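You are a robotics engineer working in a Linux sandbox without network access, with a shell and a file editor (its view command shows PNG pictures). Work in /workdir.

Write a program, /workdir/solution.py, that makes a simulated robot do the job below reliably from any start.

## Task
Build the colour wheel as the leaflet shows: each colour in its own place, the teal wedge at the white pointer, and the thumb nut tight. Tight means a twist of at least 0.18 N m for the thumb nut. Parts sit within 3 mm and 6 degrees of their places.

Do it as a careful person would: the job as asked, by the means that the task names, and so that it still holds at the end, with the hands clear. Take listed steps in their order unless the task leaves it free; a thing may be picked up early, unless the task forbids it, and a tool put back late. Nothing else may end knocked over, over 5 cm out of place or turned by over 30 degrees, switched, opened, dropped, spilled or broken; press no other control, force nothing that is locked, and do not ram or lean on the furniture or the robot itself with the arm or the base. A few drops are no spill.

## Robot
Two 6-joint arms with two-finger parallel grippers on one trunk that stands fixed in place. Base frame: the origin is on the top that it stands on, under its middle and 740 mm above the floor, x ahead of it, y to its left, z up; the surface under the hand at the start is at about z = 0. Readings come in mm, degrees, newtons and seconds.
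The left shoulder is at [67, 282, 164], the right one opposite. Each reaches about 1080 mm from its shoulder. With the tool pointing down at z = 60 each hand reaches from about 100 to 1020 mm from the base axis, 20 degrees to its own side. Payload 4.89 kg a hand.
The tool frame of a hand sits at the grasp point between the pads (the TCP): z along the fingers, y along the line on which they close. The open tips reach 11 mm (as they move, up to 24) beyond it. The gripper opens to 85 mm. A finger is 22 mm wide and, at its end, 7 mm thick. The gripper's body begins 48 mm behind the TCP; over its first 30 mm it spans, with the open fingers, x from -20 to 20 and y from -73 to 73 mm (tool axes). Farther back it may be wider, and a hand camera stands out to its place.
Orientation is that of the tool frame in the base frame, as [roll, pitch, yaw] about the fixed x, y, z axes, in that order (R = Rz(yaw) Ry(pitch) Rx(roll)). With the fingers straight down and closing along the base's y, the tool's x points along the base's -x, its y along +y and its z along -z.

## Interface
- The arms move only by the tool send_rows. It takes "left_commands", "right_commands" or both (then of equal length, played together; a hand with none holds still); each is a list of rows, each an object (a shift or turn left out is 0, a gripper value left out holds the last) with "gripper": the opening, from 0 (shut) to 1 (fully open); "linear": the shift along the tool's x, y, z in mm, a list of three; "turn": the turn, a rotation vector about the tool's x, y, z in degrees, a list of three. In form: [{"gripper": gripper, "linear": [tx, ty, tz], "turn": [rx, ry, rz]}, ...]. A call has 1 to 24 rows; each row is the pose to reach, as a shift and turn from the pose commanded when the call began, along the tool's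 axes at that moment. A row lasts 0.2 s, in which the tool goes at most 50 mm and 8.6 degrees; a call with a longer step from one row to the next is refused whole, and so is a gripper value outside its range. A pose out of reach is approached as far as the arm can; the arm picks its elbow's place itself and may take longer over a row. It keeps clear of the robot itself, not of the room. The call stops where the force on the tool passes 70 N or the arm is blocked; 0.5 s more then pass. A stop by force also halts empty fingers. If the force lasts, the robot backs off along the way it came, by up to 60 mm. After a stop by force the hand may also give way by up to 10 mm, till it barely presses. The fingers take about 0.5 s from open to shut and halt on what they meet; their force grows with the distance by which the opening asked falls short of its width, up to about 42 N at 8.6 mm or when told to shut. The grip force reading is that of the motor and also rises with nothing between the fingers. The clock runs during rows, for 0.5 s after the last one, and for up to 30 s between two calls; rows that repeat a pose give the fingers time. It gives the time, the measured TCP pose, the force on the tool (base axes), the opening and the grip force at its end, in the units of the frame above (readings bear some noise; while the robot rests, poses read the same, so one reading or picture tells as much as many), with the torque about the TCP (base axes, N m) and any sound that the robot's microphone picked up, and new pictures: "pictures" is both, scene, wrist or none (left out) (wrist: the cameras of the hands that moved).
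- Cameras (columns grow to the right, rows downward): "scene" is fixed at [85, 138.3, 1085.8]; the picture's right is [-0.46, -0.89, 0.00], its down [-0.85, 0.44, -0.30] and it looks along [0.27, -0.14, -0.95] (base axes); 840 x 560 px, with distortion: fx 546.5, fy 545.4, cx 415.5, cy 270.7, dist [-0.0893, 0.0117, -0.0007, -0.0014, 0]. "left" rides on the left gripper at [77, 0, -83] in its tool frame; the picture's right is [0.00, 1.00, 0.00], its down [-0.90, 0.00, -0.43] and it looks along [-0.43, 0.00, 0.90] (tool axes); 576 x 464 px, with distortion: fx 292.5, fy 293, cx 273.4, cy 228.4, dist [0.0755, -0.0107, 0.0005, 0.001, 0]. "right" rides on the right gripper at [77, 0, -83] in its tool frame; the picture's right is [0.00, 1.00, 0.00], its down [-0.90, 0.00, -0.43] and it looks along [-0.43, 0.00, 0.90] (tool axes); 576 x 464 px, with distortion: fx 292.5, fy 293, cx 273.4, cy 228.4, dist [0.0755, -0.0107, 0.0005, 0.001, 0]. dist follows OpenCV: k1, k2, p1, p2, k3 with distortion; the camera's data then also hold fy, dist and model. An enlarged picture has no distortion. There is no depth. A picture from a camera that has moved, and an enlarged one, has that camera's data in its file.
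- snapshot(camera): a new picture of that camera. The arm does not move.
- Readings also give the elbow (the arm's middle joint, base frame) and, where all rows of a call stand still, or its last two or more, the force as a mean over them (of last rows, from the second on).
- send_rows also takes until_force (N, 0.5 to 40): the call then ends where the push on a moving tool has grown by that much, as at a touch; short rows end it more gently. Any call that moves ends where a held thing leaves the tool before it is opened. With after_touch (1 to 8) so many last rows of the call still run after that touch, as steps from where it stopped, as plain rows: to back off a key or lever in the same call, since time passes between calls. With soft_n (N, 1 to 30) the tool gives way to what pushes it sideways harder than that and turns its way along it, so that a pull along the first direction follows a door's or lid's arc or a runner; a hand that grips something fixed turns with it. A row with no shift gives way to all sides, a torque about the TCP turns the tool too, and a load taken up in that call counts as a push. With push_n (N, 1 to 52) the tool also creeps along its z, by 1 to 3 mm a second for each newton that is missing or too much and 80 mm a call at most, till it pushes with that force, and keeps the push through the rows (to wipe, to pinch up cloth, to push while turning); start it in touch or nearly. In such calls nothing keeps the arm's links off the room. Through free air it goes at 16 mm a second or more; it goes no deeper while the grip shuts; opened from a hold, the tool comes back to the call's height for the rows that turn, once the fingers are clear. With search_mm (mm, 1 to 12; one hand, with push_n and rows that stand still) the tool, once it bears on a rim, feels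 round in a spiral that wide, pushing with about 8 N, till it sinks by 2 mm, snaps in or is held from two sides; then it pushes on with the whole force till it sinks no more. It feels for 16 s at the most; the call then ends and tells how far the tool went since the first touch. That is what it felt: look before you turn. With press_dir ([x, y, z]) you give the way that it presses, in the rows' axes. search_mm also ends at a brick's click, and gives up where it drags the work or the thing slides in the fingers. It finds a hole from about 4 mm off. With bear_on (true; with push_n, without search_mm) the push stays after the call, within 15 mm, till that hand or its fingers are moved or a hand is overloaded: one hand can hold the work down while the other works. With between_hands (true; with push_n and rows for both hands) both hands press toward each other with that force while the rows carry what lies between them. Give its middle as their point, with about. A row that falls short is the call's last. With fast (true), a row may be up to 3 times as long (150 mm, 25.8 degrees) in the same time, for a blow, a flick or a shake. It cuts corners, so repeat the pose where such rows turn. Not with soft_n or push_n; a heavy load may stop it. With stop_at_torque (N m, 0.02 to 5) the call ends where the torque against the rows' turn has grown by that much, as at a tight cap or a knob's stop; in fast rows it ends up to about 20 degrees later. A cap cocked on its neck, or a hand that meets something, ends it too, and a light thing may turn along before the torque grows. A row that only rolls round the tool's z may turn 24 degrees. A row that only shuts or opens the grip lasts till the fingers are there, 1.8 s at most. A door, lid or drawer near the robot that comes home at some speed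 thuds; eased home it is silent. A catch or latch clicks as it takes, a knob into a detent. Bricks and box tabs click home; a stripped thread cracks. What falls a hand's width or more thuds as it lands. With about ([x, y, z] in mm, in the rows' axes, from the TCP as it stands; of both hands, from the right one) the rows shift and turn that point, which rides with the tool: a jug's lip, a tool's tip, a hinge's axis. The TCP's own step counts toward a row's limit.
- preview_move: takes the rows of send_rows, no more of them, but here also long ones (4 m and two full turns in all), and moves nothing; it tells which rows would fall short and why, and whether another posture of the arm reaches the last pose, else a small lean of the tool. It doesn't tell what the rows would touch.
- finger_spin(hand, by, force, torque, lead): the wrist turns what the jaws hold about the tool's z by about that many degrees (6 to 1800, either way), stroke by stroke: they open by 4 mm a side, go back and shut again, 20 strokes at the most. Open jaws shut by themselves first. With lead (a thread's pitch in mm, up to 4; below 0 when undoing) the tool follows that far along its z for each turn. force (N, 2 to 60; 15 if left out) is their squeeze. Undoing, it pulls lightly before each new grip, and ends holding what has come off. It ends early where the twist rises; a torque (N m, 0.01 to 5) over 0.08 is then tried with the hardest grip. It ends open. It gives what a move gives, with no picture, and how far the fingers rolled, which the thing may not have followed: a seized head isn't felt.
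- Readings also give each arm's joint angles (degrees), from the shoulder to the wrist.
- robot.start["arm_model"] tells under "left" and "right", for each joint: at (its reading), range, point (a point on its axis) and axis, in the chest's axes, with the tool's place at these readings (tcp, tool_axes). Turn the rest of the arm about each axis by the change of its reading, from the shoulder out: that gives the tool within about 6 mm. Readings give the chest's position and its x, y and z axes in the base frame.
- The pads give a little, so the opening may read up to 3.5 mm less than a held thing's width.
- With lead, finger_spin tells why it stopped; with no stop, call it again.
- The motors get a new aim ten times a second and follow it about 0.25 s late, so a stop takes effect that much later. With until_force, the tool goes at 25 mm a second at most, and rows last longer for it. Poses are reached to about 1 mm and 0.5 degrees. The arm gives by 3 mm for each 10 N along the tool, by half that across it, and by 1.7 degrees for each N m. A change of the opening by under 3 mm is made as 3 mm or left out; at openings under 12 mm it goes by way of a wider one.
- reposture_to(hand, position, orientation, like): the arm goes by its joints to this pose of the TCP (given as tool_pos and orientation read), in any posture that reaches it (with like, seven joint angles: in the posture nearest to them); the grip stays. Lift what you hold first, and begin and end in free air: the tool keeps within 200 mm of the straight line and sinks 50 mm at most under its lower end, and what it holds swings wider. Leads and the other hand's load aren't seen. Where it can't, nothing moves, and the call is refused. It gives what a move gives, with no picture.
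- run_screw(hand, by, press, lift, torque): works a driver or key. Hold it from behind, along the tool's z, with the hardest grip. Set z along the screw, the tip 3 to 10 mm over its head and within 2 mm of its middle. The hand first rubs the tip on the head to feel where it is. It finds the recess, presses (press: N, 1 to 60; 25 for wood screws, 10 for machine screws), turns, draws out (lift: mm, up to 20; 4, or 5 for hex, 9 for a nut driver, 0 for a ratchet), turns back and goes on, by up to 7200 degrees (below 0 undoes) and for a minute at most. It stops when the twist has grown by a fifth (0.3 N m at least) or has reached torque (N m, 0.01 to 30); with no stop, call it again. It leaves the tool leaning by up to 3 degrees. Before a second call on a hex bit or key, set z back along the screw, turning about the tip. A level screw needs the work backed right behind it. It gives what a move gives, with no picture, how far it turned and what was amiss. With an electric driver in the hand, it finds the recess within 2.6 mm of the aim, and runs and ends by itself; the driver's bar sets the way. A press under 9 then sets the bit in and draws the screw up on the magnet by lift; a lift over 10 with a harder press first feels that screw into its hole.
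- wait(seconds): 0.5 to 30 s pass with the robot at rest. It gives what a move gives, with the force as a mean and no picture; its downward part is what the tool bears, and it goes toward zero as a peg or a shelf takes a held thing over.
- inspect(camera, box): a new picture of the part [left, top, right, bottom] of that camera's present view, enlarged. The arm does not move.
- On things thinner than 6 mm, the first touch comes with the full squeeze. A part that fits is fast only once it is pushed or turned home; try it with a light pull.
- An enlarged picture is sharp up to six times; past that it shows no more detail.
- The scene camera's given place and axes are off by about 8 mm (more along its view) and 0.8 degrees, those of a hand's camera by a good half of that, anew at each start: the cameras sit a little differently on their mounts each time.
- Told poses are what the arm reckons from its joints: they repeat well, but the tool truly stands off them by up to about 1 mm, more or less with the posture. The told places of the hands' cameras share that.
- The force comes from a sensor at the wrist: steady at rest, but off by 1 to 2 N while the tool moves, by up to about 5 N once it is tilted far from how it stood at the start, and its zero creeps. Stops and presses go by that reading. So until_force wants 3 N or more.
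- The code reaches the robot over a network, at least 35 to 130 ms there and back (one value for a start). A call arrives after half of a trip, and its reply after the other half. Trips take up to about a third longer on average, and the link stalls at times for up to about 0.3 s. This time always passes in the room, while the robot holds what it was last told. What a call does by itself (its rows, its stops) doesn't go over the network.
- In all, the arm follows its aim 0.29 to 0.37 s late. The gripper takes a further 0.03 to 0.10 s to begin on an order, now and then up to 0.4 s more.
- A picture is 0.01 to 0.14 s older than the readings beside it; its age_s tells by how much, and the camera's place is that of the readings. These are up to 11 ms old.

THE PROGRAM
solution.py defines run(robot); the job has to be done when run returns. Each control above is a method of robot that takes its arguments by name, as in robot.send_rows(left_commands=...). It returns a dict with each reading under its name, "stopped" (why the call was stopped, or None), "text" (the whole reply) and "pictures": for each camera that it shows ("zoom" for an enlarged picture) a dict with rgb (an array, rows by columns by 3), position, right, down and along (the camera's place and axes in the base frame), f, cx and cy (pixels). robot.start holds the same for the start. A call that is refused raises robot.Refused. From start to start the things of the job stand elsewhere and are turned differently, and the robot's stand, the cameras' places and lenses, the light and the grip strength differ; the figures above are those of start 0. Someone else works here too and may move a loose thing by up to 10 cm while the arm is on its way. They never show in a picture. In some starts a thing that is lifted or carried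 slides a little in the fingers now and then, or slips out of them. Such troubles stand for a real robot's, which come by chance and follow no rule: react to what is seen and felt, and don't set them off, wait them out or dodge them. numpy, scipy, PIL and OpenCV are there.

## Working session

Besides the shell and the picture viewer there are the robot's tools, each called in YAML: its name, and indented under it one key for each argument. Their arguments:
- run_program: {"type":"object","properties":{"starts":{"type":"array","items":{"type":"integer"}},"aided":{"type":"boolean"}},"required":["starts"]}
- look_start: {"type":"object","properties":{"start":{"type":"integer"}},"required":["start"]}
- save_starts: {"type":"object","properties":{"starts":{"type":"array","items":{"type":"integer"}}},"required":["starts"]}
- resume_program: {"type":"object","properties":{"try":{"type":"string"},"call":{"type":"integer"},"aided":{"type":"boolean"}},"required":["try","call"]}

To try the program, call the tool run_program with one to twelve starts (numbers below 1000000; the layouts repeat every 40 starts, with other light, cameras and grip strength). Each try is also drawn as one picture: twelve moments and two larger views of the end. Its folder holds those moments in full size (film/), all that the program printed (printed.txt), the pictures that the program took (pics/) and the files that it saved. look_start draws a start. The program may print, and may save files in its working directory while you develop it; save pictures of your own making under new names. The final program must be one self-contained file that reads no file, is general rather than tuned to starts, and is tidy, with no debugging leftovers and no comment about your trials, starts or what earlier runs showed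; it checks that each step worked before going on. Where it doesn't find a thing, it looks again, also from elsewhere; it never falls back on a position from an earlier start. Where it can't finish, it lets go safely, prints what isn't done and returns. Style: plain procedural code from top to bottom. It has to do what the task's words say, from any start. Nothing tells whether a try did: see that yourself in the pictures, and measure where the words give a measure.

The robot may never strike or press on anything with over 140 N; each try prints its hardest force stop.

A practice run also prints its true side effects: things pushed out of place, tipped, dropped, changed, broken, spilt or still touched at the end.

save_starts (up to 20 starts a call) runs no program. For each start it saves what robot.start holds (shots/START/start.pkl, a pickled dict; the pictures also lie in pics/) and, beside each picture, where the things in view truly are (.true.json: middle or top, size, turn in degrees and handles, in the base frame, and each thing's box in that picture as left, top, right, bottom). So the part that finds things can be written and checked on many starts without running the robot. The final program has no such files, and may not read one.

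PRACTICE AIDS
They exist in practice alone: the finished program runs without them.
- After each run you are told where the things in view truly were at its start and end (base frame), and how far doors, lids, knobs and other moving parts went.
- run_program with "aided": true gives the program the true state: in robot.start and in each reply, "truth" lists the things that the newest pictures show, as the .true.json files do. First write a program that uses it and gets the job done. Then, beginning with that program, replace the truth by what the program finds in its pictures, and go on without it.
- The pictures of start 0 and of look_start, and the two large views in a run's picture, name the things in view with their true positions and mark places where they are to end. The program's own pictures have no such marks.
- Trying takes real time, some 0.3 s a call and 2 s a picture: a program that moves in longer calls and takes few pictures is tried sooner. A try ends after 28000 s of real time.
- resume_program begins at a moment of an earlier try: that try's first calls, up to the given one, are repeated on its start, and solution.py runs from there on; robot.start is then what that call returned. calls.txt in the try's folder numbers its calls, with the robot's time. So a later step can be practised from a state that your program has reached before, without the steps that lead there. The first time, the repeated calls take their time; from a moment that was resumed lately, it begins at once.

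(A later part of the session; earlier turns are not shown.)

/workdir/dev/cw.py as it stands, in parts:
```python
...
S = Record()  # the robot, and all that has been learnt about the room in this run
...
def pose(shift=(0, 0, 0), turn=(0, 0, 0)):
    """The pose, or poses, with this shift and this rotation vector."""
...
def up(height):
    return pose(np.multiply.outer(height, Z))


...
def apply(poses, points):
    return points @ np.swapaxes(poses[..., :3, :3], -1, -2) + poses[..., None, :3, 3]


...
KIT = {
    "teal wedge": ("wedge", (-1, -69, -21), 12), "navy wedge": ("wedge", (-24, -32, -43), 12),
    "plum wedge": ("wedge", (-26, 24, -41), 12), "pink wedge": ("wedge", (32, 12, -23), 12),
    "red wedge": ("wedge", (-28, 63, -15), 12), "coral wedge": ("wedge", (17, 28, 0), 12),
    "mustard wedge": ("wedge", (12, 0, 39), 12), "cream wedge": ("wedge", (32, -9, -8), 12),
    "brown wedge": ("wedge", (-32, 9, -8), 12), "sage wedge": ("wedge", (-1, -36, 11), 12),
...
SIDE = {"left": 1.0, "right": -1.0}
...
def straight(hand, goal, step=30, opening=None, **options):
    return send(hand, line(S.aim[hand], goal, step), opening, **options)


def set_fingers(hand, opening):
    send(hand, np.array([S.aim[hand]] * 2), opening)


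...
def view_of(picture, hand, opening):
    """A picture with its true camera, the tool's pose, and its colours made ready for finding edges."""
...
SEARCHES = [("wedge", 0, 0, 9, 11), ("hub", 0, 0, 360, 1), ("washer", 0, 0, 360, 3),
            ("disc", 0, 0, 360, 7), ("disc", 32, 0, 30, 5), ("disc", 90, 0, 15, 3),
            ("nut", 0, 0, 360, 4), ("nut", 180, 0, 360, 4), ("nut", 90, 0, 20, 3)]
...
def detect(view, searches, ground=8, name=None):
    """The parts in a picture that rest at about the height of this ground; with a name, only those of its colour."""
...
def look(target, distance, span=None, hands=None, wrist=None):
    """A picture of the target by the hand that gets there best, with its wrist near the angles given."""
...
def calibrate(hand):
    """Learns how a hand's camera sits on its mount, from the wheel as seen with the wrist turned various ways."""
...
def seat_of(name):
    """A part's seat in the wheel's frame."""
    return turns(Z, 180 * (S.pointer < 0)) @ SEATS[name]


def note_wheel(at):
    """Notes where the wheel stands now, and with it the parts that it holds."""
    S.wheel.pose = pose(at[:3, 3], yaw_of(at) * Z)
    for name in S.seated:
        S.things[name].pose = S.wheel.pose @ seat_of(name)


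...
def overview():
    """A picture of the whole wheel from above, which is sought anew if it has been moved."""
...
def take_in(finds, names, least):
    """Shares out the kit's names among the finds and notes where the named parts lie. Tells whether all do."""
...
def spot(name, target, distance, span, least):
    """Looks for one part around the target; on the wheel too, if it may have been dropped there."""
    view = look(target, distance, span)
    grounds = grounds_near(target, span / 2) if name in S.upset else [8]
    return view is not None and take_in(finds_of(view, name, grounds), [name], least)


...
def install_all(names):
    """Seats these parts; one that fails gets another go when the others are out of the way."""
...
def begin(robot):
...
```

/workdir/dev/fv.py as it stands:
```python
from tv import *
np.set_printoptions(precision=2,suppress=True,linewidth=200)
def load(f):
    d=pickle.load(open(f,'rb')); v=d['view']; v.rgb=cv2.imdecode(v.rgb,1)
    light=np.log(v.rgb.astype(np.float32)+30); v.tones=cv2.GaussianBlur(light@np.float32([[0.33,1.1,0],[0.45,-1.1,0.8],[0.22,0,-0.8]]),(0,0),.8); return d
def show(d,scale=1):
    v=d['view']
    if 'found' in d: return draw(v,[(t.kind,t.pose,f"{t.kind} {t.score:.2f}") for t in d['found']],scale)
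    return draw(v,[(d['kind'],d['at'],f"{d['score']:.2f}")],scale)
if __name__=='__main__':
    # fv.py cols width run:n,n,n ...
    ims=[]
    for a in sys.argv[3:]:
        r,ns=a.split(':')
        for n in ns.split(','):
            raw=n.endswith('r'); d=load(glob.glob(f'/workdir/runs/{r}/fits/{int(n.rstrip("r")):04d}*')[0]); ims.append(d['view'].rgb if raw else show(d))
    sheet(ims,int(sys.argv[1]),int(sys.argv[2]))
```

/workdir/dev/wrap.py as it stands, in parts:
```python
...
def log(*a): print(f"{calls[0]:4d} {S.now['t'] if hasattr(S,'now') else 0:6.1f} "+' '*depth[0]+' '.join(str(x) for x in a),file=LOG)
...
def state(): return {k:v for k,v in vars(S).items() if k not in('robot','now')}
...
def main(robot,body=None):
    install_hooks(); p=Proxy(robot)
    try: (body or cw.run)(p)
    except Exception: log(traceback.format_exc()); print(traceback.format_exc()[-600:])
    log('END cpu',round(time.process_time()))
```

View /workdir/runs/039_start409/film.png

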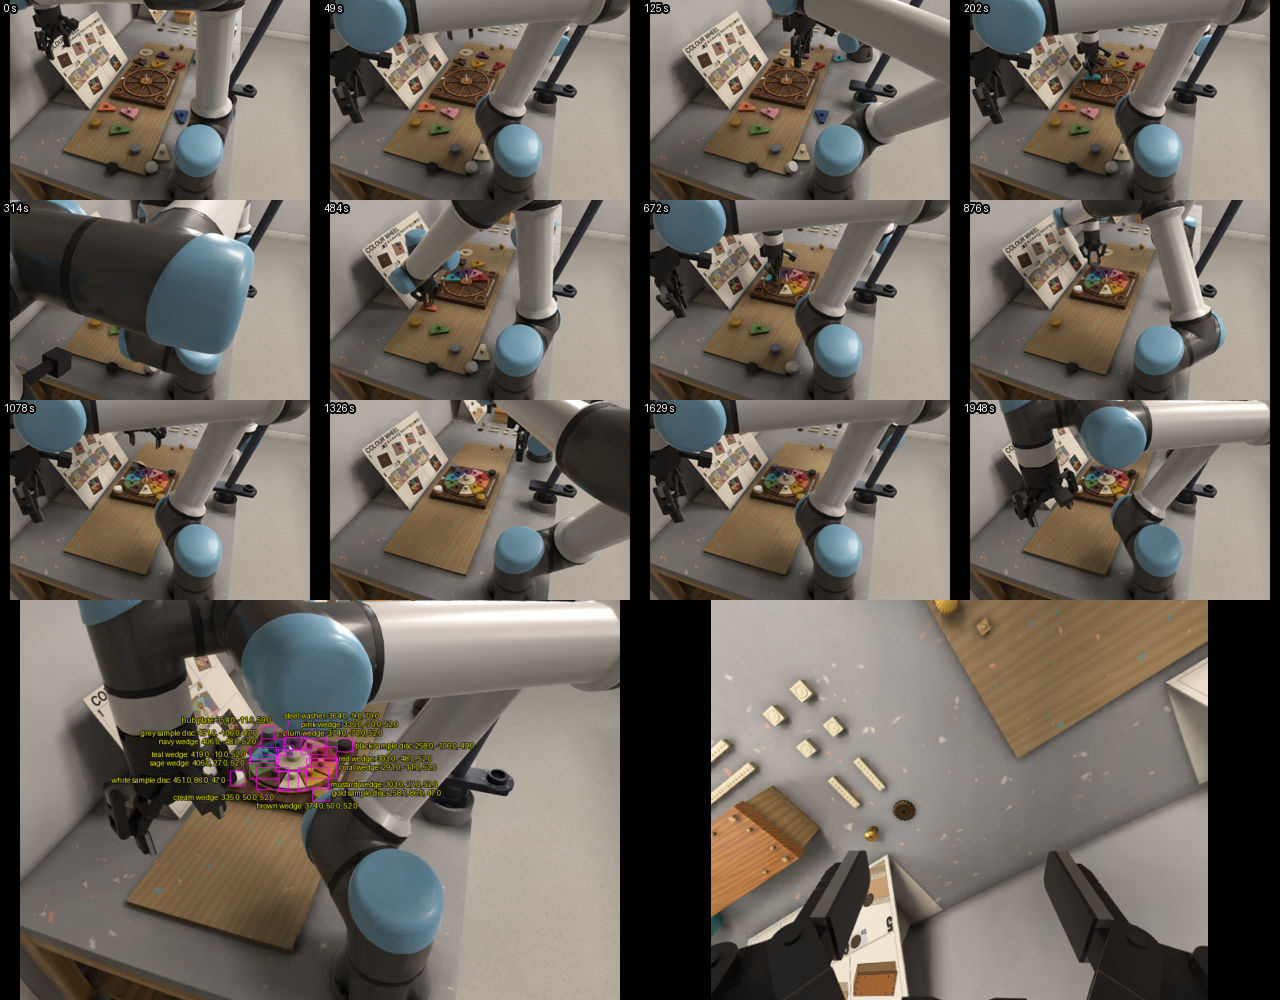

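```bash
cd /workdir/runs/039_start409; ls pics | grep png | sort -n | awk -F_ '{printf $1" "}'; echo; grep -n "finger_spin" calls.txt | head; sed -n '1,3p' calls.txt; awk '$1>=690 && $1<=860 {printf "%s:%s:%s ", $1, $2, substr($4,1,4)}' calls.txt
```

```text
000 000 000 004 009 014 018 023 032 037 041 046 051 056 061 066 071 076 081 086 091 096 109 111 118 128 132 137 151 153 157 159 170 172 179 183 197 200 203 205 214 216 220 225 236 239 242 244 253 255 260 265 277 282 298 300 303 305 315 317 323 327 339 341 344 346 354 356 360 364 382 386 401 403 406 408 416 418 424 428 442 444 447 449 460 462 466 472 484 486 489 491 503 505 511 515 527 529 532 534 543 545 551 556 567 569 572 574 582 584 589 593 602 614 616 619 621 632 634 641 645 658 660 663 665 675 677 682 686 700 702 706 708 719 721 725 729 740 743 746 748 756 758 762 766 768 770 774 776 778 782 786 804 808 812 816 820 824 828 832 836 841 845 849 853 857 861 865 869 873 877 881 885 889 893 899 905 910 914 918 930 932 935 937 946 948 952 956 960 971 973 976 978 988 990 992 996 998 1000 1005 1009 1013 1017 1021 1027 1031 1035 1039 1043 1047 1051 1057 1061 1066 1070 1074 1078 1082 1086 1090 1094 1098 1104 1108 1112 1116 1120 1124 1129 1133 1137 1141 1145 1149 1155 1159 1163 1167 1171 1175 1179 1184 1188 1193 1197 1203 1207 1211 1215 1219 1223 1227 1231 1238 1242 1246 1250 1255 1259 1263 1267 1271 1275 1279 1283 1287 1291 1295 1300 1305 1309 1313 1320 1324 1329 1333 1339 1343 1347 1353 1357 1361 1365 1369 1373 1377 1381 1385 1389 1393 1397 1401 1407 1412 1416 1420 1424 1428 1432 1436 1440 1444 1448 1452 1456 1460 1464 1468 1472 1476 1480 1484 1489 1493 1498 1502 1508 1513 1517 1521 1525 1529 1533 1537 1541 1545 1549 1553 1557 1561 1565 1569 1574 1578 1582 1586 1590 1594 1599 1603 1607 1612 
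1 0.2 s preview_move
2 2.3 s send_rows
3 3.4 s wait
690:971.5:insp 691:973.5:send 692:974.5:wait 693:974.6:insp 694:975.7:wait 695:975.7:insp 696:978.9:send 697:980.9:send 698:982.0:wait 699:988.9:send 700:990.2:send 701:991.6:send 702:992.7:wait 703:992.8:insp 704:994.2:wait 705:994.3:insp 706:994.8:prev 707:996.5:send 708:997.6:wait 709:997.6:insp 710:998.2:prev 711:999.9:send 712:1001.0:wait 713:1001.0:insp 714:1002.1:wait 715:1002.1:insp 716:1003.4:wait 717:1003.5:insp 718:1004.0:prev 719:1007.1:send 720:1008.2:wait 721:1008.2:insp 722:1009.3:wait 723:1009.4:insp 724:1010.8:wait 725:1010.8:insp 726:1011.3:prev 727:1013.6:send 728:1014.6:wait 729:1014.7:insp 730:1015.6:prev 731:1017.1:send 732:1018.1:wait 733:1018.2:insp 734:1018.3:prev 735:1019.2:send 736:1021.9:send 737:1023.8:send 738:1025.7:send 739:1025.8:prev 740:1029.2:send 741:1029.3:prev 742:1034.2:send 743:1035.7:send 744:1035.8:prev 745:1037.7:send 746:1038.8:wait 747:1039.2:prev 748:1040.1:send 749:1041.1:wait 750:1041.2:insp 751:1042.6:prev 752:1044.1:send 753:1045.1:wait 754:1045.3:insp 755:1046.7:prev 756:1049.8:send 757:1050.9:wait 758:1050.9:insp 759:1052.1:prev 760:1053.8:send 761:1054.8:wait 762:1054.9:insp 763:1056.2:prev 764:1057.5:send 765:1058.5:wait 766:1058.5:insp 767:1059.8:prev 768:1061.2:send 769:1062.3:wait 770:1062.4:insp 771:1063.5:prev 772:1065.0:send 773:1066.1:wait 774:1066.1:insp 775:1067.0:prev 776:1068.8:send 777:1069.8:wait 778:1069.9:insp 779:1070.9:prev 780:1073.2:send 781:1074.2:wait 782:1074.3:insp 783:1075.2:prev 784:1076.7:send 785:1077.7:wait 786:1077.8:insp 787:1078.6:prev 788:1081.0:send 789:1082.1:wait 790:1082.1:insp 791:1083.0:prev 792:1084.5:send 793:1085.6:wait 794:1085.7:insp 795:1086.5:prev 796:1089.0:send 797:1090.1:wait 798:1090.2:insp 799:1090.9:prev 800:1093.2:send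 801:1094.3:wait 802:1094.3:insp 803:1095.0:prev 804:1097.9:send 805:1098.9:wait 806:1099.0:insp 807:1099.6:prev 808:1101.3:send 809:1102.4:wait 810:1102.4:insp 811:1103.2:prev 812:1104.7:send 813:1105.7:wait 814:1105.8:insp 815:1106.6:prev 816:1109.9:send 817:1111.0:wait 818:1111.0:insp 819:1111.8:prev 820:1114.3:send 821:1115.4:wait 822:1115.4:insp 823:1116.1:prev 824:1118.3:send 825:1119.4:wait 826:1119.5:insp 827:1120.3:prev 828:1122.8:send 829:1123.8:wait 830:1123.9:insp 831:1124.6:prev 832:1126.1:send 833:1127.2:wait 834:1127.2:insp 835:1128.0:prev 836:1129.9:send 837:1131.0:wait 838:1131.0:insp 839:1132.9:wait 840:1133.3:prev 841:1135.0:send 842:1136.1:wait 843:1136.1:insp 844:1136.7:prev 845:1137.7:send 846:1139.2:send 847:1140.3:send 848:1141.4:wait 849:1141.4:insp 850:1143.0:wait 851:1143.3:prev 852:1146.6:send 853:1147.6:wait 854:1147.7:insp 855:1148.6:prev 856:1150.1:send 857:1151.2:wait 858:1151.2:insp 859:1153.2:prev 860:1155.1:send 
```

```bash
cd /workdir/dev; cat > ps.py <<'E'
import sys,cv2,numpy as np
run,cols,w=sys.argv[1],int(sys.argv[2]),int(sys.argv[3]); ims=[]
for n in sys.argv[4].split(','):
    im=cv2.imread(f'/workdir/runs/{run}/pics/{int(n):03d}_zoom.png'); im=cv2.resize(im,(w,w*464//576),interpolation=cv2.INTER_AREA)
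    cv2.putText(im,n,(4,18),0,0.6,(0,255,255),2); ims.append(im)
while len(ims)%cols: ims.append(ims[0]*0)
cv2.imwrite('/workdir/dev/a.png',np.vstack([np.hstack(ims[i:i+cols]) for i in range(0,len(ims),cols)]))
E
python3 ps.py 039_start409 5 320 725,729,740,743,746,748,756,758,762,766,768,770,774,776,778,782,786,804,808,812
```

```text
(no output)
```

View /workdir/dev/a.png

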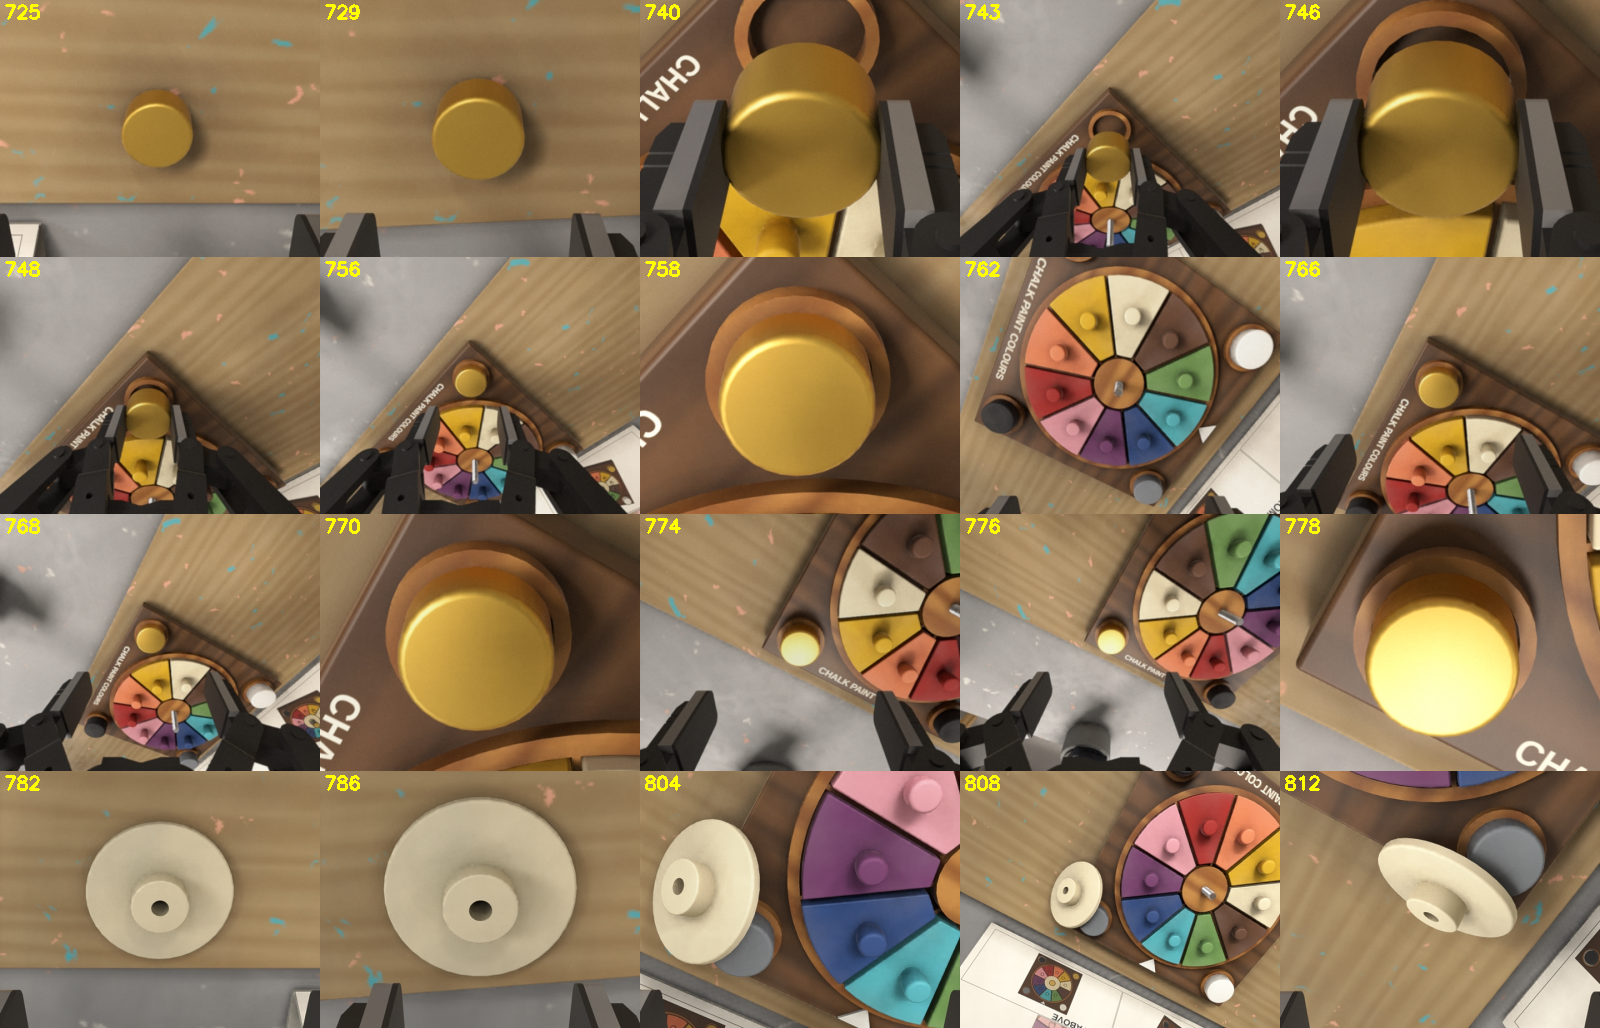

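```bash
cd /workdir/dev; python3 ps.py 039_start409 5 320 899,905,910,914,918,930,932,937,948,956,960,971,973,976,978,988,990,992,996,1000,1005,1009,1013,1017,1021
```

```text
(no output)
```

View /workdir/dev/a.png

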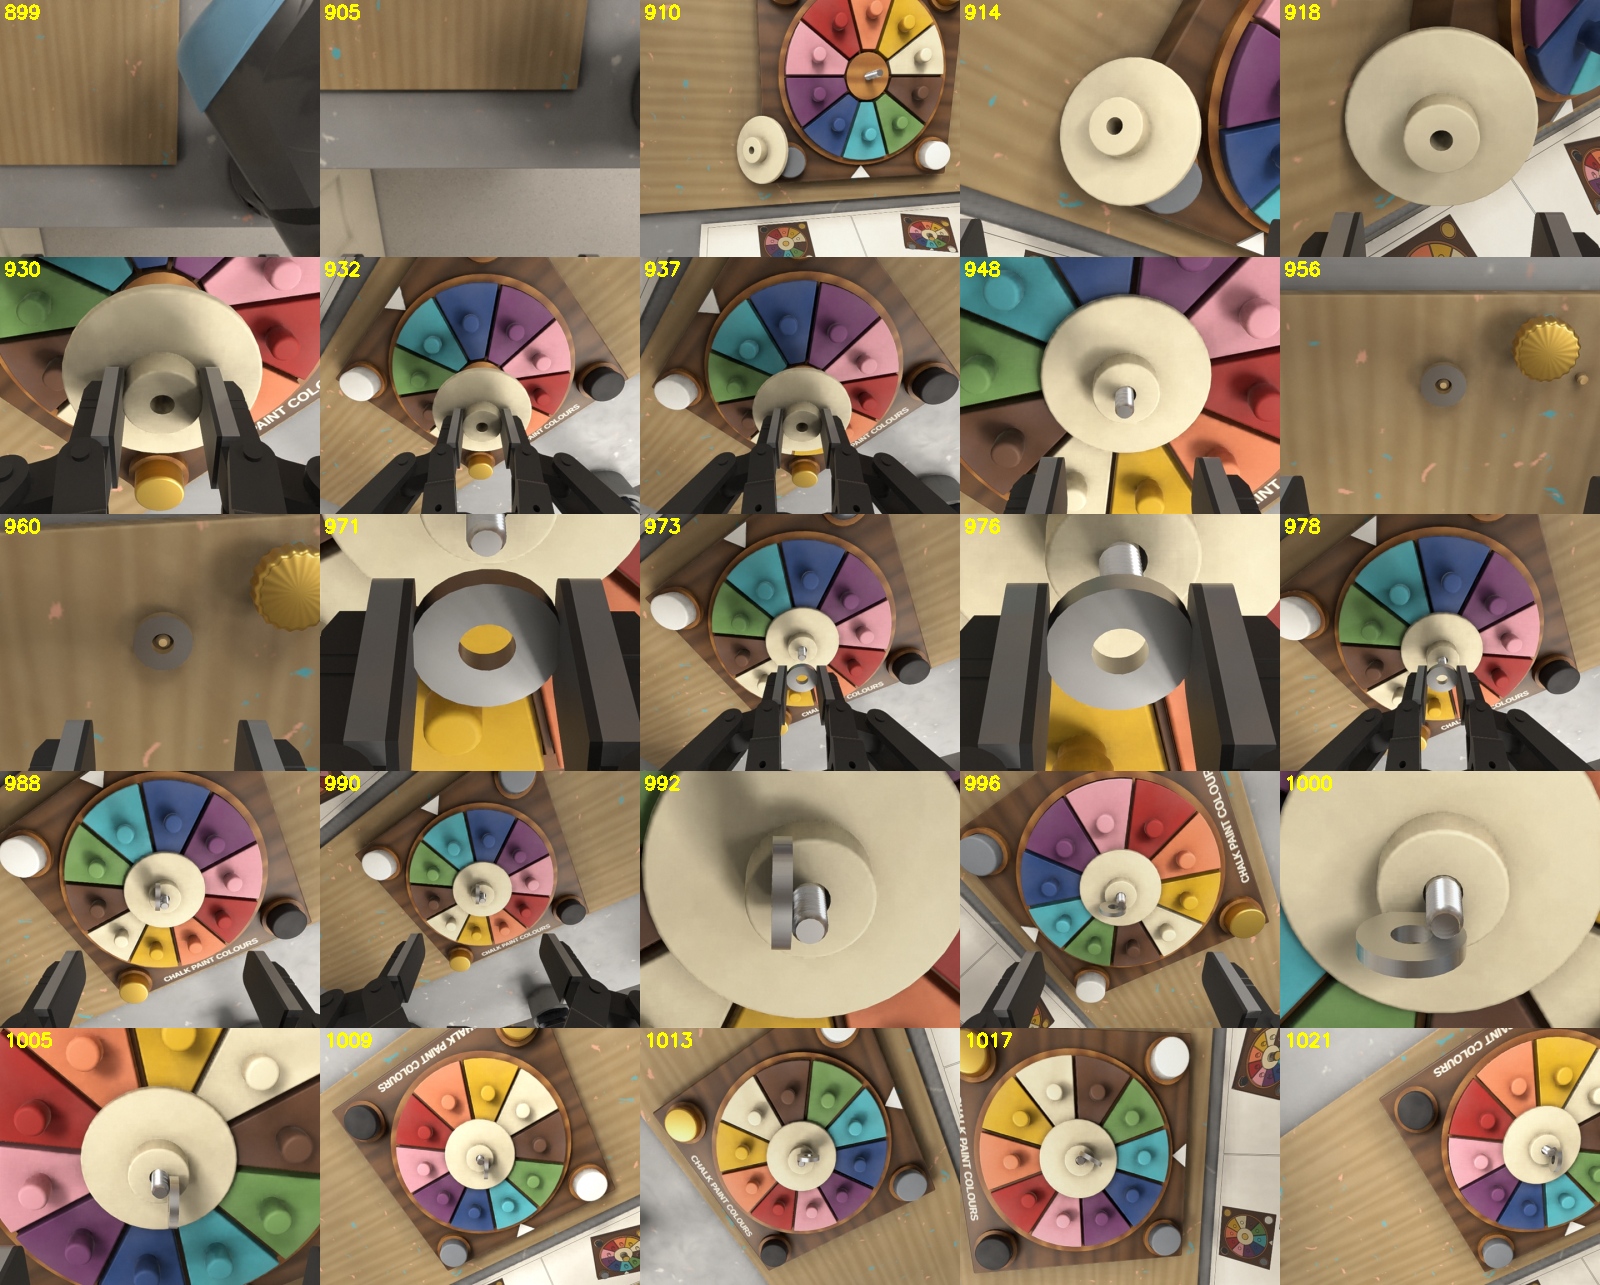

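```bash
cd /workdir/runs/039_start409; awk '$1>=875 && $1<=945 {printf "%s:%s:%s ", $1, $2, substr($4,1,4)}' calls.txt; echo; cat pics/976_zoom.json | head -c 900; echo; ls; cat printed.txt
```

```text
875:1173.9:wait 876:1174.0:insp 877:1175.4:send 878:1176.4:wait 879:1176.5:insp 880:1177.6:wait 881:1177.7:insp 882:1180.5:send 883:1182.0:send 884:1183.1:wait 885:1193.4:send 886:1194.7:send 887:1196.2:send 888:1197.2:wait 889:1197.3:insp 890:1198.4:wait 891:1198.5:insp 892:1199.0:prev 893:1200.3:send 894:1201.3:wait 895:1201.4:insp 896:1201.9:prev 897:1205.5:send 898:1206.5:wait 899:1206.6:insp 900:1209.0:prev 901:1210.5:send 902:1211.5:wait 903:1211.6:insp 904:1211.7:prev 905:1212.6:send 906:1215.2:send 907:1217.0:send 908:1218.4:send 909:1218.5:prev 910:1221.6:send 911:1221.7:prev 912:1225.0:send 913:1226.1:wait 914:1226.1:insp 915:1227.2:wait 916:1227.3:insp 917:1229.1:send 918:1230.2:wait 919:1230.2:insp 920:1231.3:wait 921:1231.4:insp 922:1234.2:send 923:1235.8:send 924:1236.9:wait 925:1241.2:send 926:1242.2:send 927:1243.3:wait 928:1243.8:prev 929:1244.9:send 930:1246.0:wait 931:1246.0:insp 932:1247.1:wait 933:1247.2:insp 934:1248.4:wait 935:1248.5:insp 936:1249.0:prev 937:1252.1:send 938:1253.2:wait 939:1253.2:insp 940:1254.3:wait 941:1254.4:insp 942:1255.5:wait 943:1255.6:insp 944:1256.1:prev 945:1259.2:send 
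{"position": [422.2, -41.6, 195.7], "right": [-0.5004, -0.8652, 0.0346], "down": [-0.7793, 0.4674, 0.4173], "along": [-0.3771, 0.1819, -0.9081], "f": 1438.6, "cx": 233.9, "cy": -85.9, "age_s": 0.115}
calls.txt
film
film.png
pics
printed.txt
solution.py
Not done: washer, thumb nut
```

```bash
cd /workdir/dev; cp ../solution.py sol_final_v9.py; cat > edge.py <<'E'
"""practice only: picks up start 409 after the washer has flipped"""
import wrap,cw,pickle,os,numpy as np
from cw import *
CK='/workdir/dev/ck409.pkl'
def setup(r,hand='right'):
    wrap_now=r.start
    pics={h:r.snapshot(camera=h)['pictures'][h] for h in SIDE}
    r.start=dict(r.wait(seconds=.5),pictures=pics); cw.begin(r)
    wrap.log('START',wrap_now['text'].replace('\n',' | '))
    hand=min(SIDE,key=width); cw.set_fingers(hand,40); cw.straight(hand,up(80)@S.aim[hand])
    if os.path.exists(CK):
        d=pickle.load(open(CK,'rb')); d.pop('aim'); vars(S).update(d); return
    S.board=S.wheel.pose=pose((355,-10,0)); S.things['wheel']=S.wheel
    for h in SIDE: cw.calibrate(h)
    S.pointer=1.0
    for n in list(KIT)[:15]: S.things[n]=Record(kind=KIT[n][0],pose=S.wheel.pose@seat_of(n)); S.seated.append(n)
    S.things['washer']=Record(kind='washer',pose=S.wheel.pose@up(72)); S.upset.add('washer')
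    v=cw.look(np.array([300,-380,20.]),380,440); cw.take_in(cw.detect(v,SEARCHES),['thumb nut'],0.12)
    pickle.dump(wrap.state(),open(CK,'wb'))
def looks(robot):
    def body(r):
        setup(r); wrap.cur[0]='washer'; S.looks=[]
        for k in range(8): cw.spot('washer',apply(S.wheel.pose,72*Z)[0],210,170,0.15)
        for k in range(3): cw.spot('washer',apply(S.wheel.pose,72*Z)[0],360,380,0.15)
    wrap.main(robot,body)
def finish(robot):
    def body(r):
        setup(r); cw.TIME_LIMIT=S.now['t']+450
        print(cw.install_all(['washer']))
    wrap.main(robot,body)
E
cat > /workdir/solution.py <<'E'
import os,sys
os.environ.setdefault('OMP_NUM_THREADS','1'); os.environ.setdefault('OPENBLAS_NUM_THREADS','1')
sys.path.insert(0,'/workdir/dev')
import edge
def run(robot): edge.looks(robot)
E
grep -o "S.pointer" cw.py | wc -l; python3 -c "
import pickle,glob
d=pickle.load(open('/workdir/runs/028_start258/ck_0710_put_in_thumb_nut.pkl','rb')); print(d['pointer'],d['wheel'].pose.round(2))"
```

```text
3
1.9798217 [[ 1.0000e+00 -0.0000e+00  0.0000e+00  3.5552e+02]
 [ 0.0000e+00  1.0000e+00  0.0000e+00  2.3926e+02]
 [ 0.0000e+00  0.0000e+00  1.0000e+00  3.4000e-01]
 [ 0.0000e+00  0.0000e+00  0.0000e+00  1.0000e+00]]
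```

resume_program:
  try: "039_start409"
  call: 925

```text
start 409: the program ran to its end; ended at 1318 s after 60 calls; force stops 0; side effects: none; picture: runs/040_start409/film.png
truly, at the start (base frame, mm): teal wedge middle [161.0, -338.0, 16.0], turned -72.0 degrees; navy wedge middle [155.0, 127.0, 16.0], turned -166.0 degrees; plum wedge middle [358.0, -294.0, 28.0], turned -110.0 degrees; pink wedge middle [362.0, 180.0, 28.0], turned 90.0 degrees; red wedge middle [257.0, -212.0, 28.0], turned 163.0 degrees; coral wedge middle [457.0, 180.0, 28.0], turned -90.0 degrees; mustard wedge middle [358.0, -201.0, 28.0], turned -65.0 degrees; cream wedge middle [181.0, 319.0, 16.0], turned 13.0 degrees; brown wedge middle [463.0, -200.0, 28.0], turned 90.0 degrees; sage wedge middle [357.0, 275.0, 28.0], turned -80.0 degrees; white sample disc middle [195.0, 391.0, 19.0], turned 99.0 degrees; grey sample disc middle [270.0, 342.0, 23.0], turned -33.0 degrees; black sample disc middle [315.0, 431.0, 18.0], turned -8.0 degrees; gold sample disc middle [460.0, 275.0, 23.0], turned -90.0 degrees; hub plate middle [465.0, -310.0, 21.0], turned -90.0 degrees; steel washer middle [330.0, -395.0, 22.0], turned -90.0 degrees
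truly, at the end (base frame, mm): teal wedge middle [419.0, -10.0, 52.0], turned -90.0 degrees; navy wedge middle [407.0, -48.0, 52.0], turned -126.0 degrees; plum wedge middle [374.0, -70.0, 52.0], turned -162.0 degrees; pink wedge middle [335.0, -70.0, 52.0], turned 162.0 degrees; red wedge middle [303.0, -48.0, 52.0], turned 126.0 degrees; coral wedge middle [291.0, -11.0, 52.0], turned 90.0 degrees; mustard wedge middle [303.0, 27.0, 52.0], turned 54.0 degrees; cream wedge middle [335.0, 50.0, 52.0], turned 18.0 degrees; brown wedge middle [374.0, 50.0, 52.0], turned -18.0 degrees; sage wedge middle [406.0, 27.0, 52.0], turned -53.0 degrees; white sample disc middle [451.0, 86.0, 47.0], turned 44.0 degrees; grey sample disc middle [451.0, -106.0, 47.0], turned -92.0 degrees; black sample disc middle [258.0, -106.0, 47.0], turned -128.0 degrees; gold sample disc middle [258.0, 86.0, 47.0], turned -128.0 degrees; hub plate middle [354.0, -11.0, 59.0], turned 74.0 degrees; steel washer middle [361.0, -7.0, 79.0], turned -35.0 degrees
view,kinds,ground,name); log('saved',save(view,kinds=list(kinds),ground=ground,found=r,S={k:v for k,v in state().items() if k!='things'})); return r
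  File "/workdir/dev/wrap.py", line 45, in g
    try: r=f(*a,**k)
           ~^^^^^^^^
  File "/workdir/dev/cw.py", line 866, in detect
    chart, found = edge_map(view, ground + 15, 1.3), []
                   ~~~~~~~~^^^^^^^^^^^^^^^^^^^^^^^^
  File "/workdir/dev/cw.py", line 657, in edge_map
    eye, size = view.camera[:3, 3], np.array(view.rgb.shape[1::-1])
                ^^^^^^^^^^^
AttributeError: 'NoneType' object has no attribute 'camera'
```

```bash
cd /workdir/runs/040_start409; cut -c1-1200 log.txt | head -60; cp /workdir/dev/sol_final_v9.py /workdir/solution.py
```

```text
   3 1242.4 START t: 1241.2 | left_tool_pos: [314.8, 461.0, 289.2] | left_orientation: [179.9, 0.0, -90.1] | left_force: [0.1, 1.7, 0.7] | left_mean force: [0.15, 1.74, 0.75] | left_wrist_torque: [-0.26, 0.0, 0.01] | left_grip_width: 85.1 | left_gripper_force: 0.0 | left_joint angles: [-40.3, -39.2, 0.0, 123.6, 84.3, 90.1, 49.5] | left_elbow: [-140.0, 240.9, 493.1] | right_tool_pos: [355.5, -8.1, 95.9] | right_orientation: [178.2, -1.1, -30.0] | right_force: [1.4, 0.0, 0.6] | right_mean force: [0.23, 0.71, 5.96] | right_wrist_torque: [0.05, 0.1, 0.02] | right_grip_width: 11.2 | right_gripper_force: 19.5 | right_joint angles: [39.8, 11.8, 0.0, 116.0, 126.4, 91.7, -110.2] | right_elbow: [121.9, -359.1, 580.2] | right joints allow a turn about the tool's z of: [280.0, -60.0] | the right tool went since the first touch: [0.0, -1.2, -6.9] | chest position: [0.1, -0.2, 164.1] | chest axes: [[1.0, 0.0, 0.0], [0.0, 1.0, 0.0], [0.0, 0.0, 1.0]] | stopped in row 4 (right hand): the held thing left the tool; the commanded pose is now the measured one
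   5 1245.0 calibrate left
  32 1280.3  = calibrate None cpu3.9
  32 1280.3 calibrate right
  59 1316.3  = calibrate None cpu3.5
  60 1317.8 Traceback (most recent call last):
  File "/workdir/dev/wrap.py", line 106, in main
    try: (body or cw.run)(p)
         ~~~~~~~~~~~~~~~~^^^
  File "/workdir/dev/edge.py", line 22, in body
    setup(r); wrap.cur[0]='washer'; S.looks=[]
    ~~~~~^^^
  File "/workdir/dev/edge.py", line 18, in setup
    v=cw.look(np.array([300,-380,20.]),380,440); cw.take_in(cw.detect(v,SEARCHES),['thumb nut'],0.12)
                                                            ~~~~~~~~~^^^^^^^^^^^^
  File "/workdir/dev/wrap.py", line 99, in detect
    r=det0(view,kinds,ground,name); log('saved',save(view,kinds=list(kinds),ground=ground,found=r,S={k:v for k,v in state().items() if k!='things'})); return r
  File "/workdir/dev/wrap.py", line 45, in g
    try: r=f(*a,**k)
           ~^^^^^^^^
  File "/workdir/dev/cw.py", line 866, in detect
    chart, found = edge_map(view, ground + 15, 1.3), []
                   ~~~~~~~~^^^^^^^^^^^^^^^^^^^^^^^^
  File "/workdir/dev/cw.py", line 657, in edge_map
    eye, size = view.camera[:3, 3], np.array(view.rgb.shape[1::-1])
                ^^^^^^^^^^^
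AttributeError: 'NoneType' object has no attribute 'camera'

  60 1317.8 END cpu 9
```

```bash
cd /workdir/dev; export OMP_NUM_THREADS=1 OPENBLAS_NUM_THREADS=1; python3 - <<'E'
s=open('edge.py').read()
s=s.replace("""    for h in SIDE: cw.calibrate(h)
""","""    look0=cw.look; todo=[9,14,18,23,32,37,41,46]
    cw.look=lambda t,d,s,hands,w: saved(todo.pop(0),hands[0])
    for h in SIDE: cw.calibrate(h)
    cw.look=look0; cw.note_wheel(S.wheel.pose)
""").replace("def setup(","""def saved(n,hand,run='039_start409'):
    import json,cv2
    p=json.load(open(f'/workdir/runs/{run}/pics/{n:03d}_zoom.json')); p['rgb']=cv2.imread(f'/workdir/runs/{run}/pics/{n:03d}_zoom.png')[...,::-1].copy()
    return view_of(p,hand,85)
def setup(""").replace("    v=cw.look(np.array([300,-380,20.]),380,440); cw.take_in(cw.detect(v,SEARCHES),['thumb nut'],0.12)\n","    cw.overview()\n")
open('edge.py','w').write(s)
E
cat > /workdir/solution.py <<'E'
import os,sys
os.environ.setdefault('OMP_NUM_THREADS','1'); os.environ.setdefault('OPENBLAS_NUM_THREADS','1')
sys.path.insert(0,'/workdir/dev')
import edge
def run(robot): edge.looks(robot)
E
cat tv.py | head -40
```

```text
import pickle,glob,time,sys
import cw
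from cw import *
def loadrun(f):
    D=pickle.load(open(f,'rb')); S.mount=D['mount']; S.skew={h:np.eye(4) for h in SIDE}; S.things=[]; S.board_tones={h:np.zeros(3) for h in SIDE}; S.aim={h:arm_at(h,parks(h)[1:2])[0][0] for h in SIDE}; S.wheel=Record(kind='wheel',pose=pose(D['B'])); return D
def V(v): return view_of(v['p'],v['hand'],v['opening'])
def draw(view,items,scale=1):
    im=cv2.resize(view.rgb,None,fx=scale,fy=scale,interpolation=cv2.INTER_CUBIC)
    for kind,at,txt in items:
        P,a,w=outline(view,open_edges(view,kind,at),at)
        for p,ww in zip((project(view,P)+.5)*scale-.5,w): cv2.circle(im,(int(p[0]*16),int(p[1]*16)),12,(0,255,0) if ww==1 else (255,0,255),-1,cv2.LINE_AA,4)
        c=project(view,at[:3,3])*scale; cv2.putText(im,txt,(int(c[0])-30,int(c[1])+40),0,.5,(255,255,255),3); cv2.putText(im,txt,(int(c[0])-30,int(c[1])+40),0,.5,(0,0,200),1)
    return im
def sheet(ims,cols,w=None,name='/workdir/dev/a.png'):
    if w: ims=[cv2.resize(i,(w,int(w*.8)),interpolation=cv2.INTER_AREA) for i in ims]
    else: ims=[cv2.resize(i,ims[0].shape[1::-1]) for i in ims]
    while len(ims)%cols: ims.append(ims[0]*0)
    cv2.imwrite(name,np.vstack([np.hstack(ims[i:i+cols]) for i in range(0,len(ims),cols)])[...,::-1])
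```

resume_program:
  try: "039_start409"
  call: 925

```text
start 409: the program ran to its end; ended at 1318 s after 58 calls; force stops 0; side effects: none; picture: runs/041_start409/film.png
truly, at the start (base frame, mm): teal wedge middle [161.0, -338.0, 16.0], turned -72.0 degrees; navy wedge middle [155.0, 127.0, 16.0], turned -166.0 degrees; plum wedge middle [358.0, -294.0, 28.0], turned -110.0 degrees; pink wedge middle [362.0, 180.0, 28.0], turned 90.0 degrees; red wedge middle [257.0, -212.0, 28.0], turned 163.0 degrees; coral wedge middle [457.0, 180.0, 28.0], turned -90.0 degrees; mustard wedge middle [358.0, -201.0, 28.0], turned -65.0 degrees; cream wedge middle [181.0, 319.0, 16.0], turned 13.0 degrees; brown wedge middle [463.0, -200.0, 28.0], turned 90.0 degrees; sage wedge middle [357.0, 275.0, 28.0], turned -80.0 degrees; white sample disc middle [195.0, 391.0, 19.0], turned 99.0 degrees; grey sample disc middle [270.0, 342.0, 23.0], turned -33.0 degrees; black sample disc middle [315.0, 431.0, 18.0], turned -8.0 degrees; gold sample disc middle [460.0, 275.0, 23.0], turned -90.0 degrees; hub plate middle [465.0, -310.0, 21.0], turned -90.0 degrees; steel washer middle [330.0, -395.0, 22.0], turned -90.0 degrees
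truly, at the end (base frame, mm): teal wedge middle [419.0, -10.0, 52.0], turned -90.0 degrees; navy wedge middle [407.0, -48.0, 52.0], turned -126.0 degrees; plum wedge middle [374.0, -70.0, 52.0], turned -162.0 degrees; pink wedge middle [335.0, -70.0, 52.0], turned 162.0 degrees; red wedge middle [303.0, -48.0, 52.0], turned 126.0 degrees; coral wedge middle [291.0, -11.0, 52.0], turned 90.0 degrees; mustard wedge middle [303.0, 27.0, 52.0], turned 54.0 degrees; cream wedge middle [335.0, 50.0, 52.0], turned 18.0 degrees; brown wedge middle [374.0, 50.0, 52.0], turned -18.0 degrees; sage wedge middle [406.0, 27.0, 52.0], turned -53.0 degrees; white sample disc middle [451.0, 86.0, 47.0], turned 44.0 degrees; grey sample disc middle [451.0, -106.0, 47.0], turned -92.0 degrees; black sample disc middle [258.0, -106.0, 47.0], turned -128.0 degrees; gold sample disc middle [258.0, 86.0, 47.0], turned -128.0 degrees; hub plate middle [354.0, -11.0, 59.0], turned 74.0 degrees; steel washer middle [361.0, -7.0, 79.0], turned -35.0 degrees
```

```bash
cd /workdir/dev; cp sol_final_v9.py ../solution.py; export OMP_NUM_THREADS=1 OPENBLAS_NUM_THREADS=1; cut -c1-200 ../runs/041_start409/log.txt | sed 1d | head -60; ls ../runs/041_start409/fits; cat dd.py; python3 fv.py 4 400 041_start409:2,3,4,5,6,7,8,9,10,11,12,13
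```

```text
   5 1245.0 calibrate left
   5 1245.0  = calibrate None cpu1.7
   5 1245.0 calibrate right
   5 1245.0  = calibrate None cpu1.3
   9 1251.2  fit 1 see_wheel wheel s0.82 d [-0.02 -0.17  0.05] r [ 0. -0. -0.]
   9 1251.2 spot washer [355.4  -9.2  72. ] 210 170 0.15
  13 1254.0   = detect [] 
  13 1254.0  saved 2
  13 1254.0   = detect [] 
  13 1254.0  saved 3
  13 1254.0  = spot False cpu1.5
  13 1254.0 spot washer [355.4  -9.2  72. ] 210 170 0.15
  17 1259.7   = detect [] 
  17 1259.7  saved 4
  17 1259.7   = detect [] 
  17 1259.7  saved 5
  17 1259.7  = spot False cpu1.6
  17 1259.7 spot washer [355.4  -9.2  72. ] 210 170 0.15
  21 1265.8   = detect [] 
  21 1265.8  saved 6
  21 1265.8   = detect [] 
  21 1265.8  saved 7
  21 1265.8  = spot False cpu1.6
  21 1265.8 spot washer [355.4  -9.2  72. ] 210 170 0.15
  25 1271.6   = detect [] 
  25 1271.6  saved 8
  25 1271.6   = detect [] 
  25 1271.6  saved 9
  25 1271.6  = spot False cpu1.5
  25 1271.6 spot washer [355.4  -9.2  72. ] 210 170 0.15
  29 1275.3   = detect [] 
  29 1275.3  saved 10
  29 1275.3   = detect [] 
  29 1275.3  saved 11
  29 1275.3  = spot False cpu1.3
  29 1275.3 spot washer [355.4  -9.2  72. ] 210 170 0.15
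  33 1279.8   = detect [] 
  33 1279.8  saved 12
  33 1279.8   = detect [] 
  33 1279.8  saved 13
  33 1279.8  = spot False cpu1.2
  33 1279.8 spot washer [355.4  -9.2  72. ] 210 170 0.15
  39 1290.1   = detect [] 
  39 1290.1  saved 14
  39 1290.1   = detect [] 
  39 1290.1  saved 15
  39 1290.1  = spot False cpu1.3
  39 1290.1 spot washer [355.4  -9.2  72. ] 210 170 0.15
  43 1295.5   = detect [] 
  43 1295.5  saved 16
  43 1295.5   = detect [] 
  43 1295.5  saved 17
  43 1295.5  = spot False cpu1.2
  43 1295.5 spot washer [355.4  -9.2  72. ] 360 380 0.15
  47 1299.4   = detect [] 
  47 1299.4  saved 18
  47 1299.4   = detect [] 
  47 1299.4  saved 19
  47 1299.4   = detect [] 
  47 1299.4  saved 20
0001_see_wheel.pkl
0002_spot.pkl
0003_spot.pkl
0004_spot.pkl
0005_spot.pkl
0006_spot.pkl
0007_spot.pkl
0008_spot.pkl
0009_spot.pkl
0010_spot.pkl
0011_spot.pkl
0012_spot.pkl
0013_spot.pkl
0014_spot.pkl
0015_spot.pkl
0016_spot.pkl
0017_spot.pkl
0018_spot.pkl
0019_spot.pkl
0020_spot.pkl
0021_spot.pkl
0022_spot.pkl
0023_spot.pkl
0024_spot.pkl
0025_spot.pkl
0026_spot.pkl
from fv import *
import wrap, cw
def setup(d):
    vars(S).update(d['S']); S.things={'wheel':S.wheel}; S.upset=set(KIT)
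    for n in S.seated: S.things[n]=Record(kind=KIT[n][0],pose=S.wheel.pose@seat_of(n))
def get(r,n): 
    d=load(glob.glob(f'/workdir/runs/{r}/fits/{n:04d}*')[0]); setup(d); return d
if __name__=='__main__':
    dist0=cw.distinct
    def distinct(f):
        for t in f: print('    ',wrap.short(t),f'ev {evidence(t):.1f}')
        return dist0(f)
    cw.distinct=distinct
    for a in sys.argv[1:]:
        r,ns=a.split(':')
        for n in ns.split(','):
            d=get(r,int(n)); print(r,n,d['ground']); print('  ->',wrap.short(cw.detect(d['view'],d['kinds'],d['ground'])))
```

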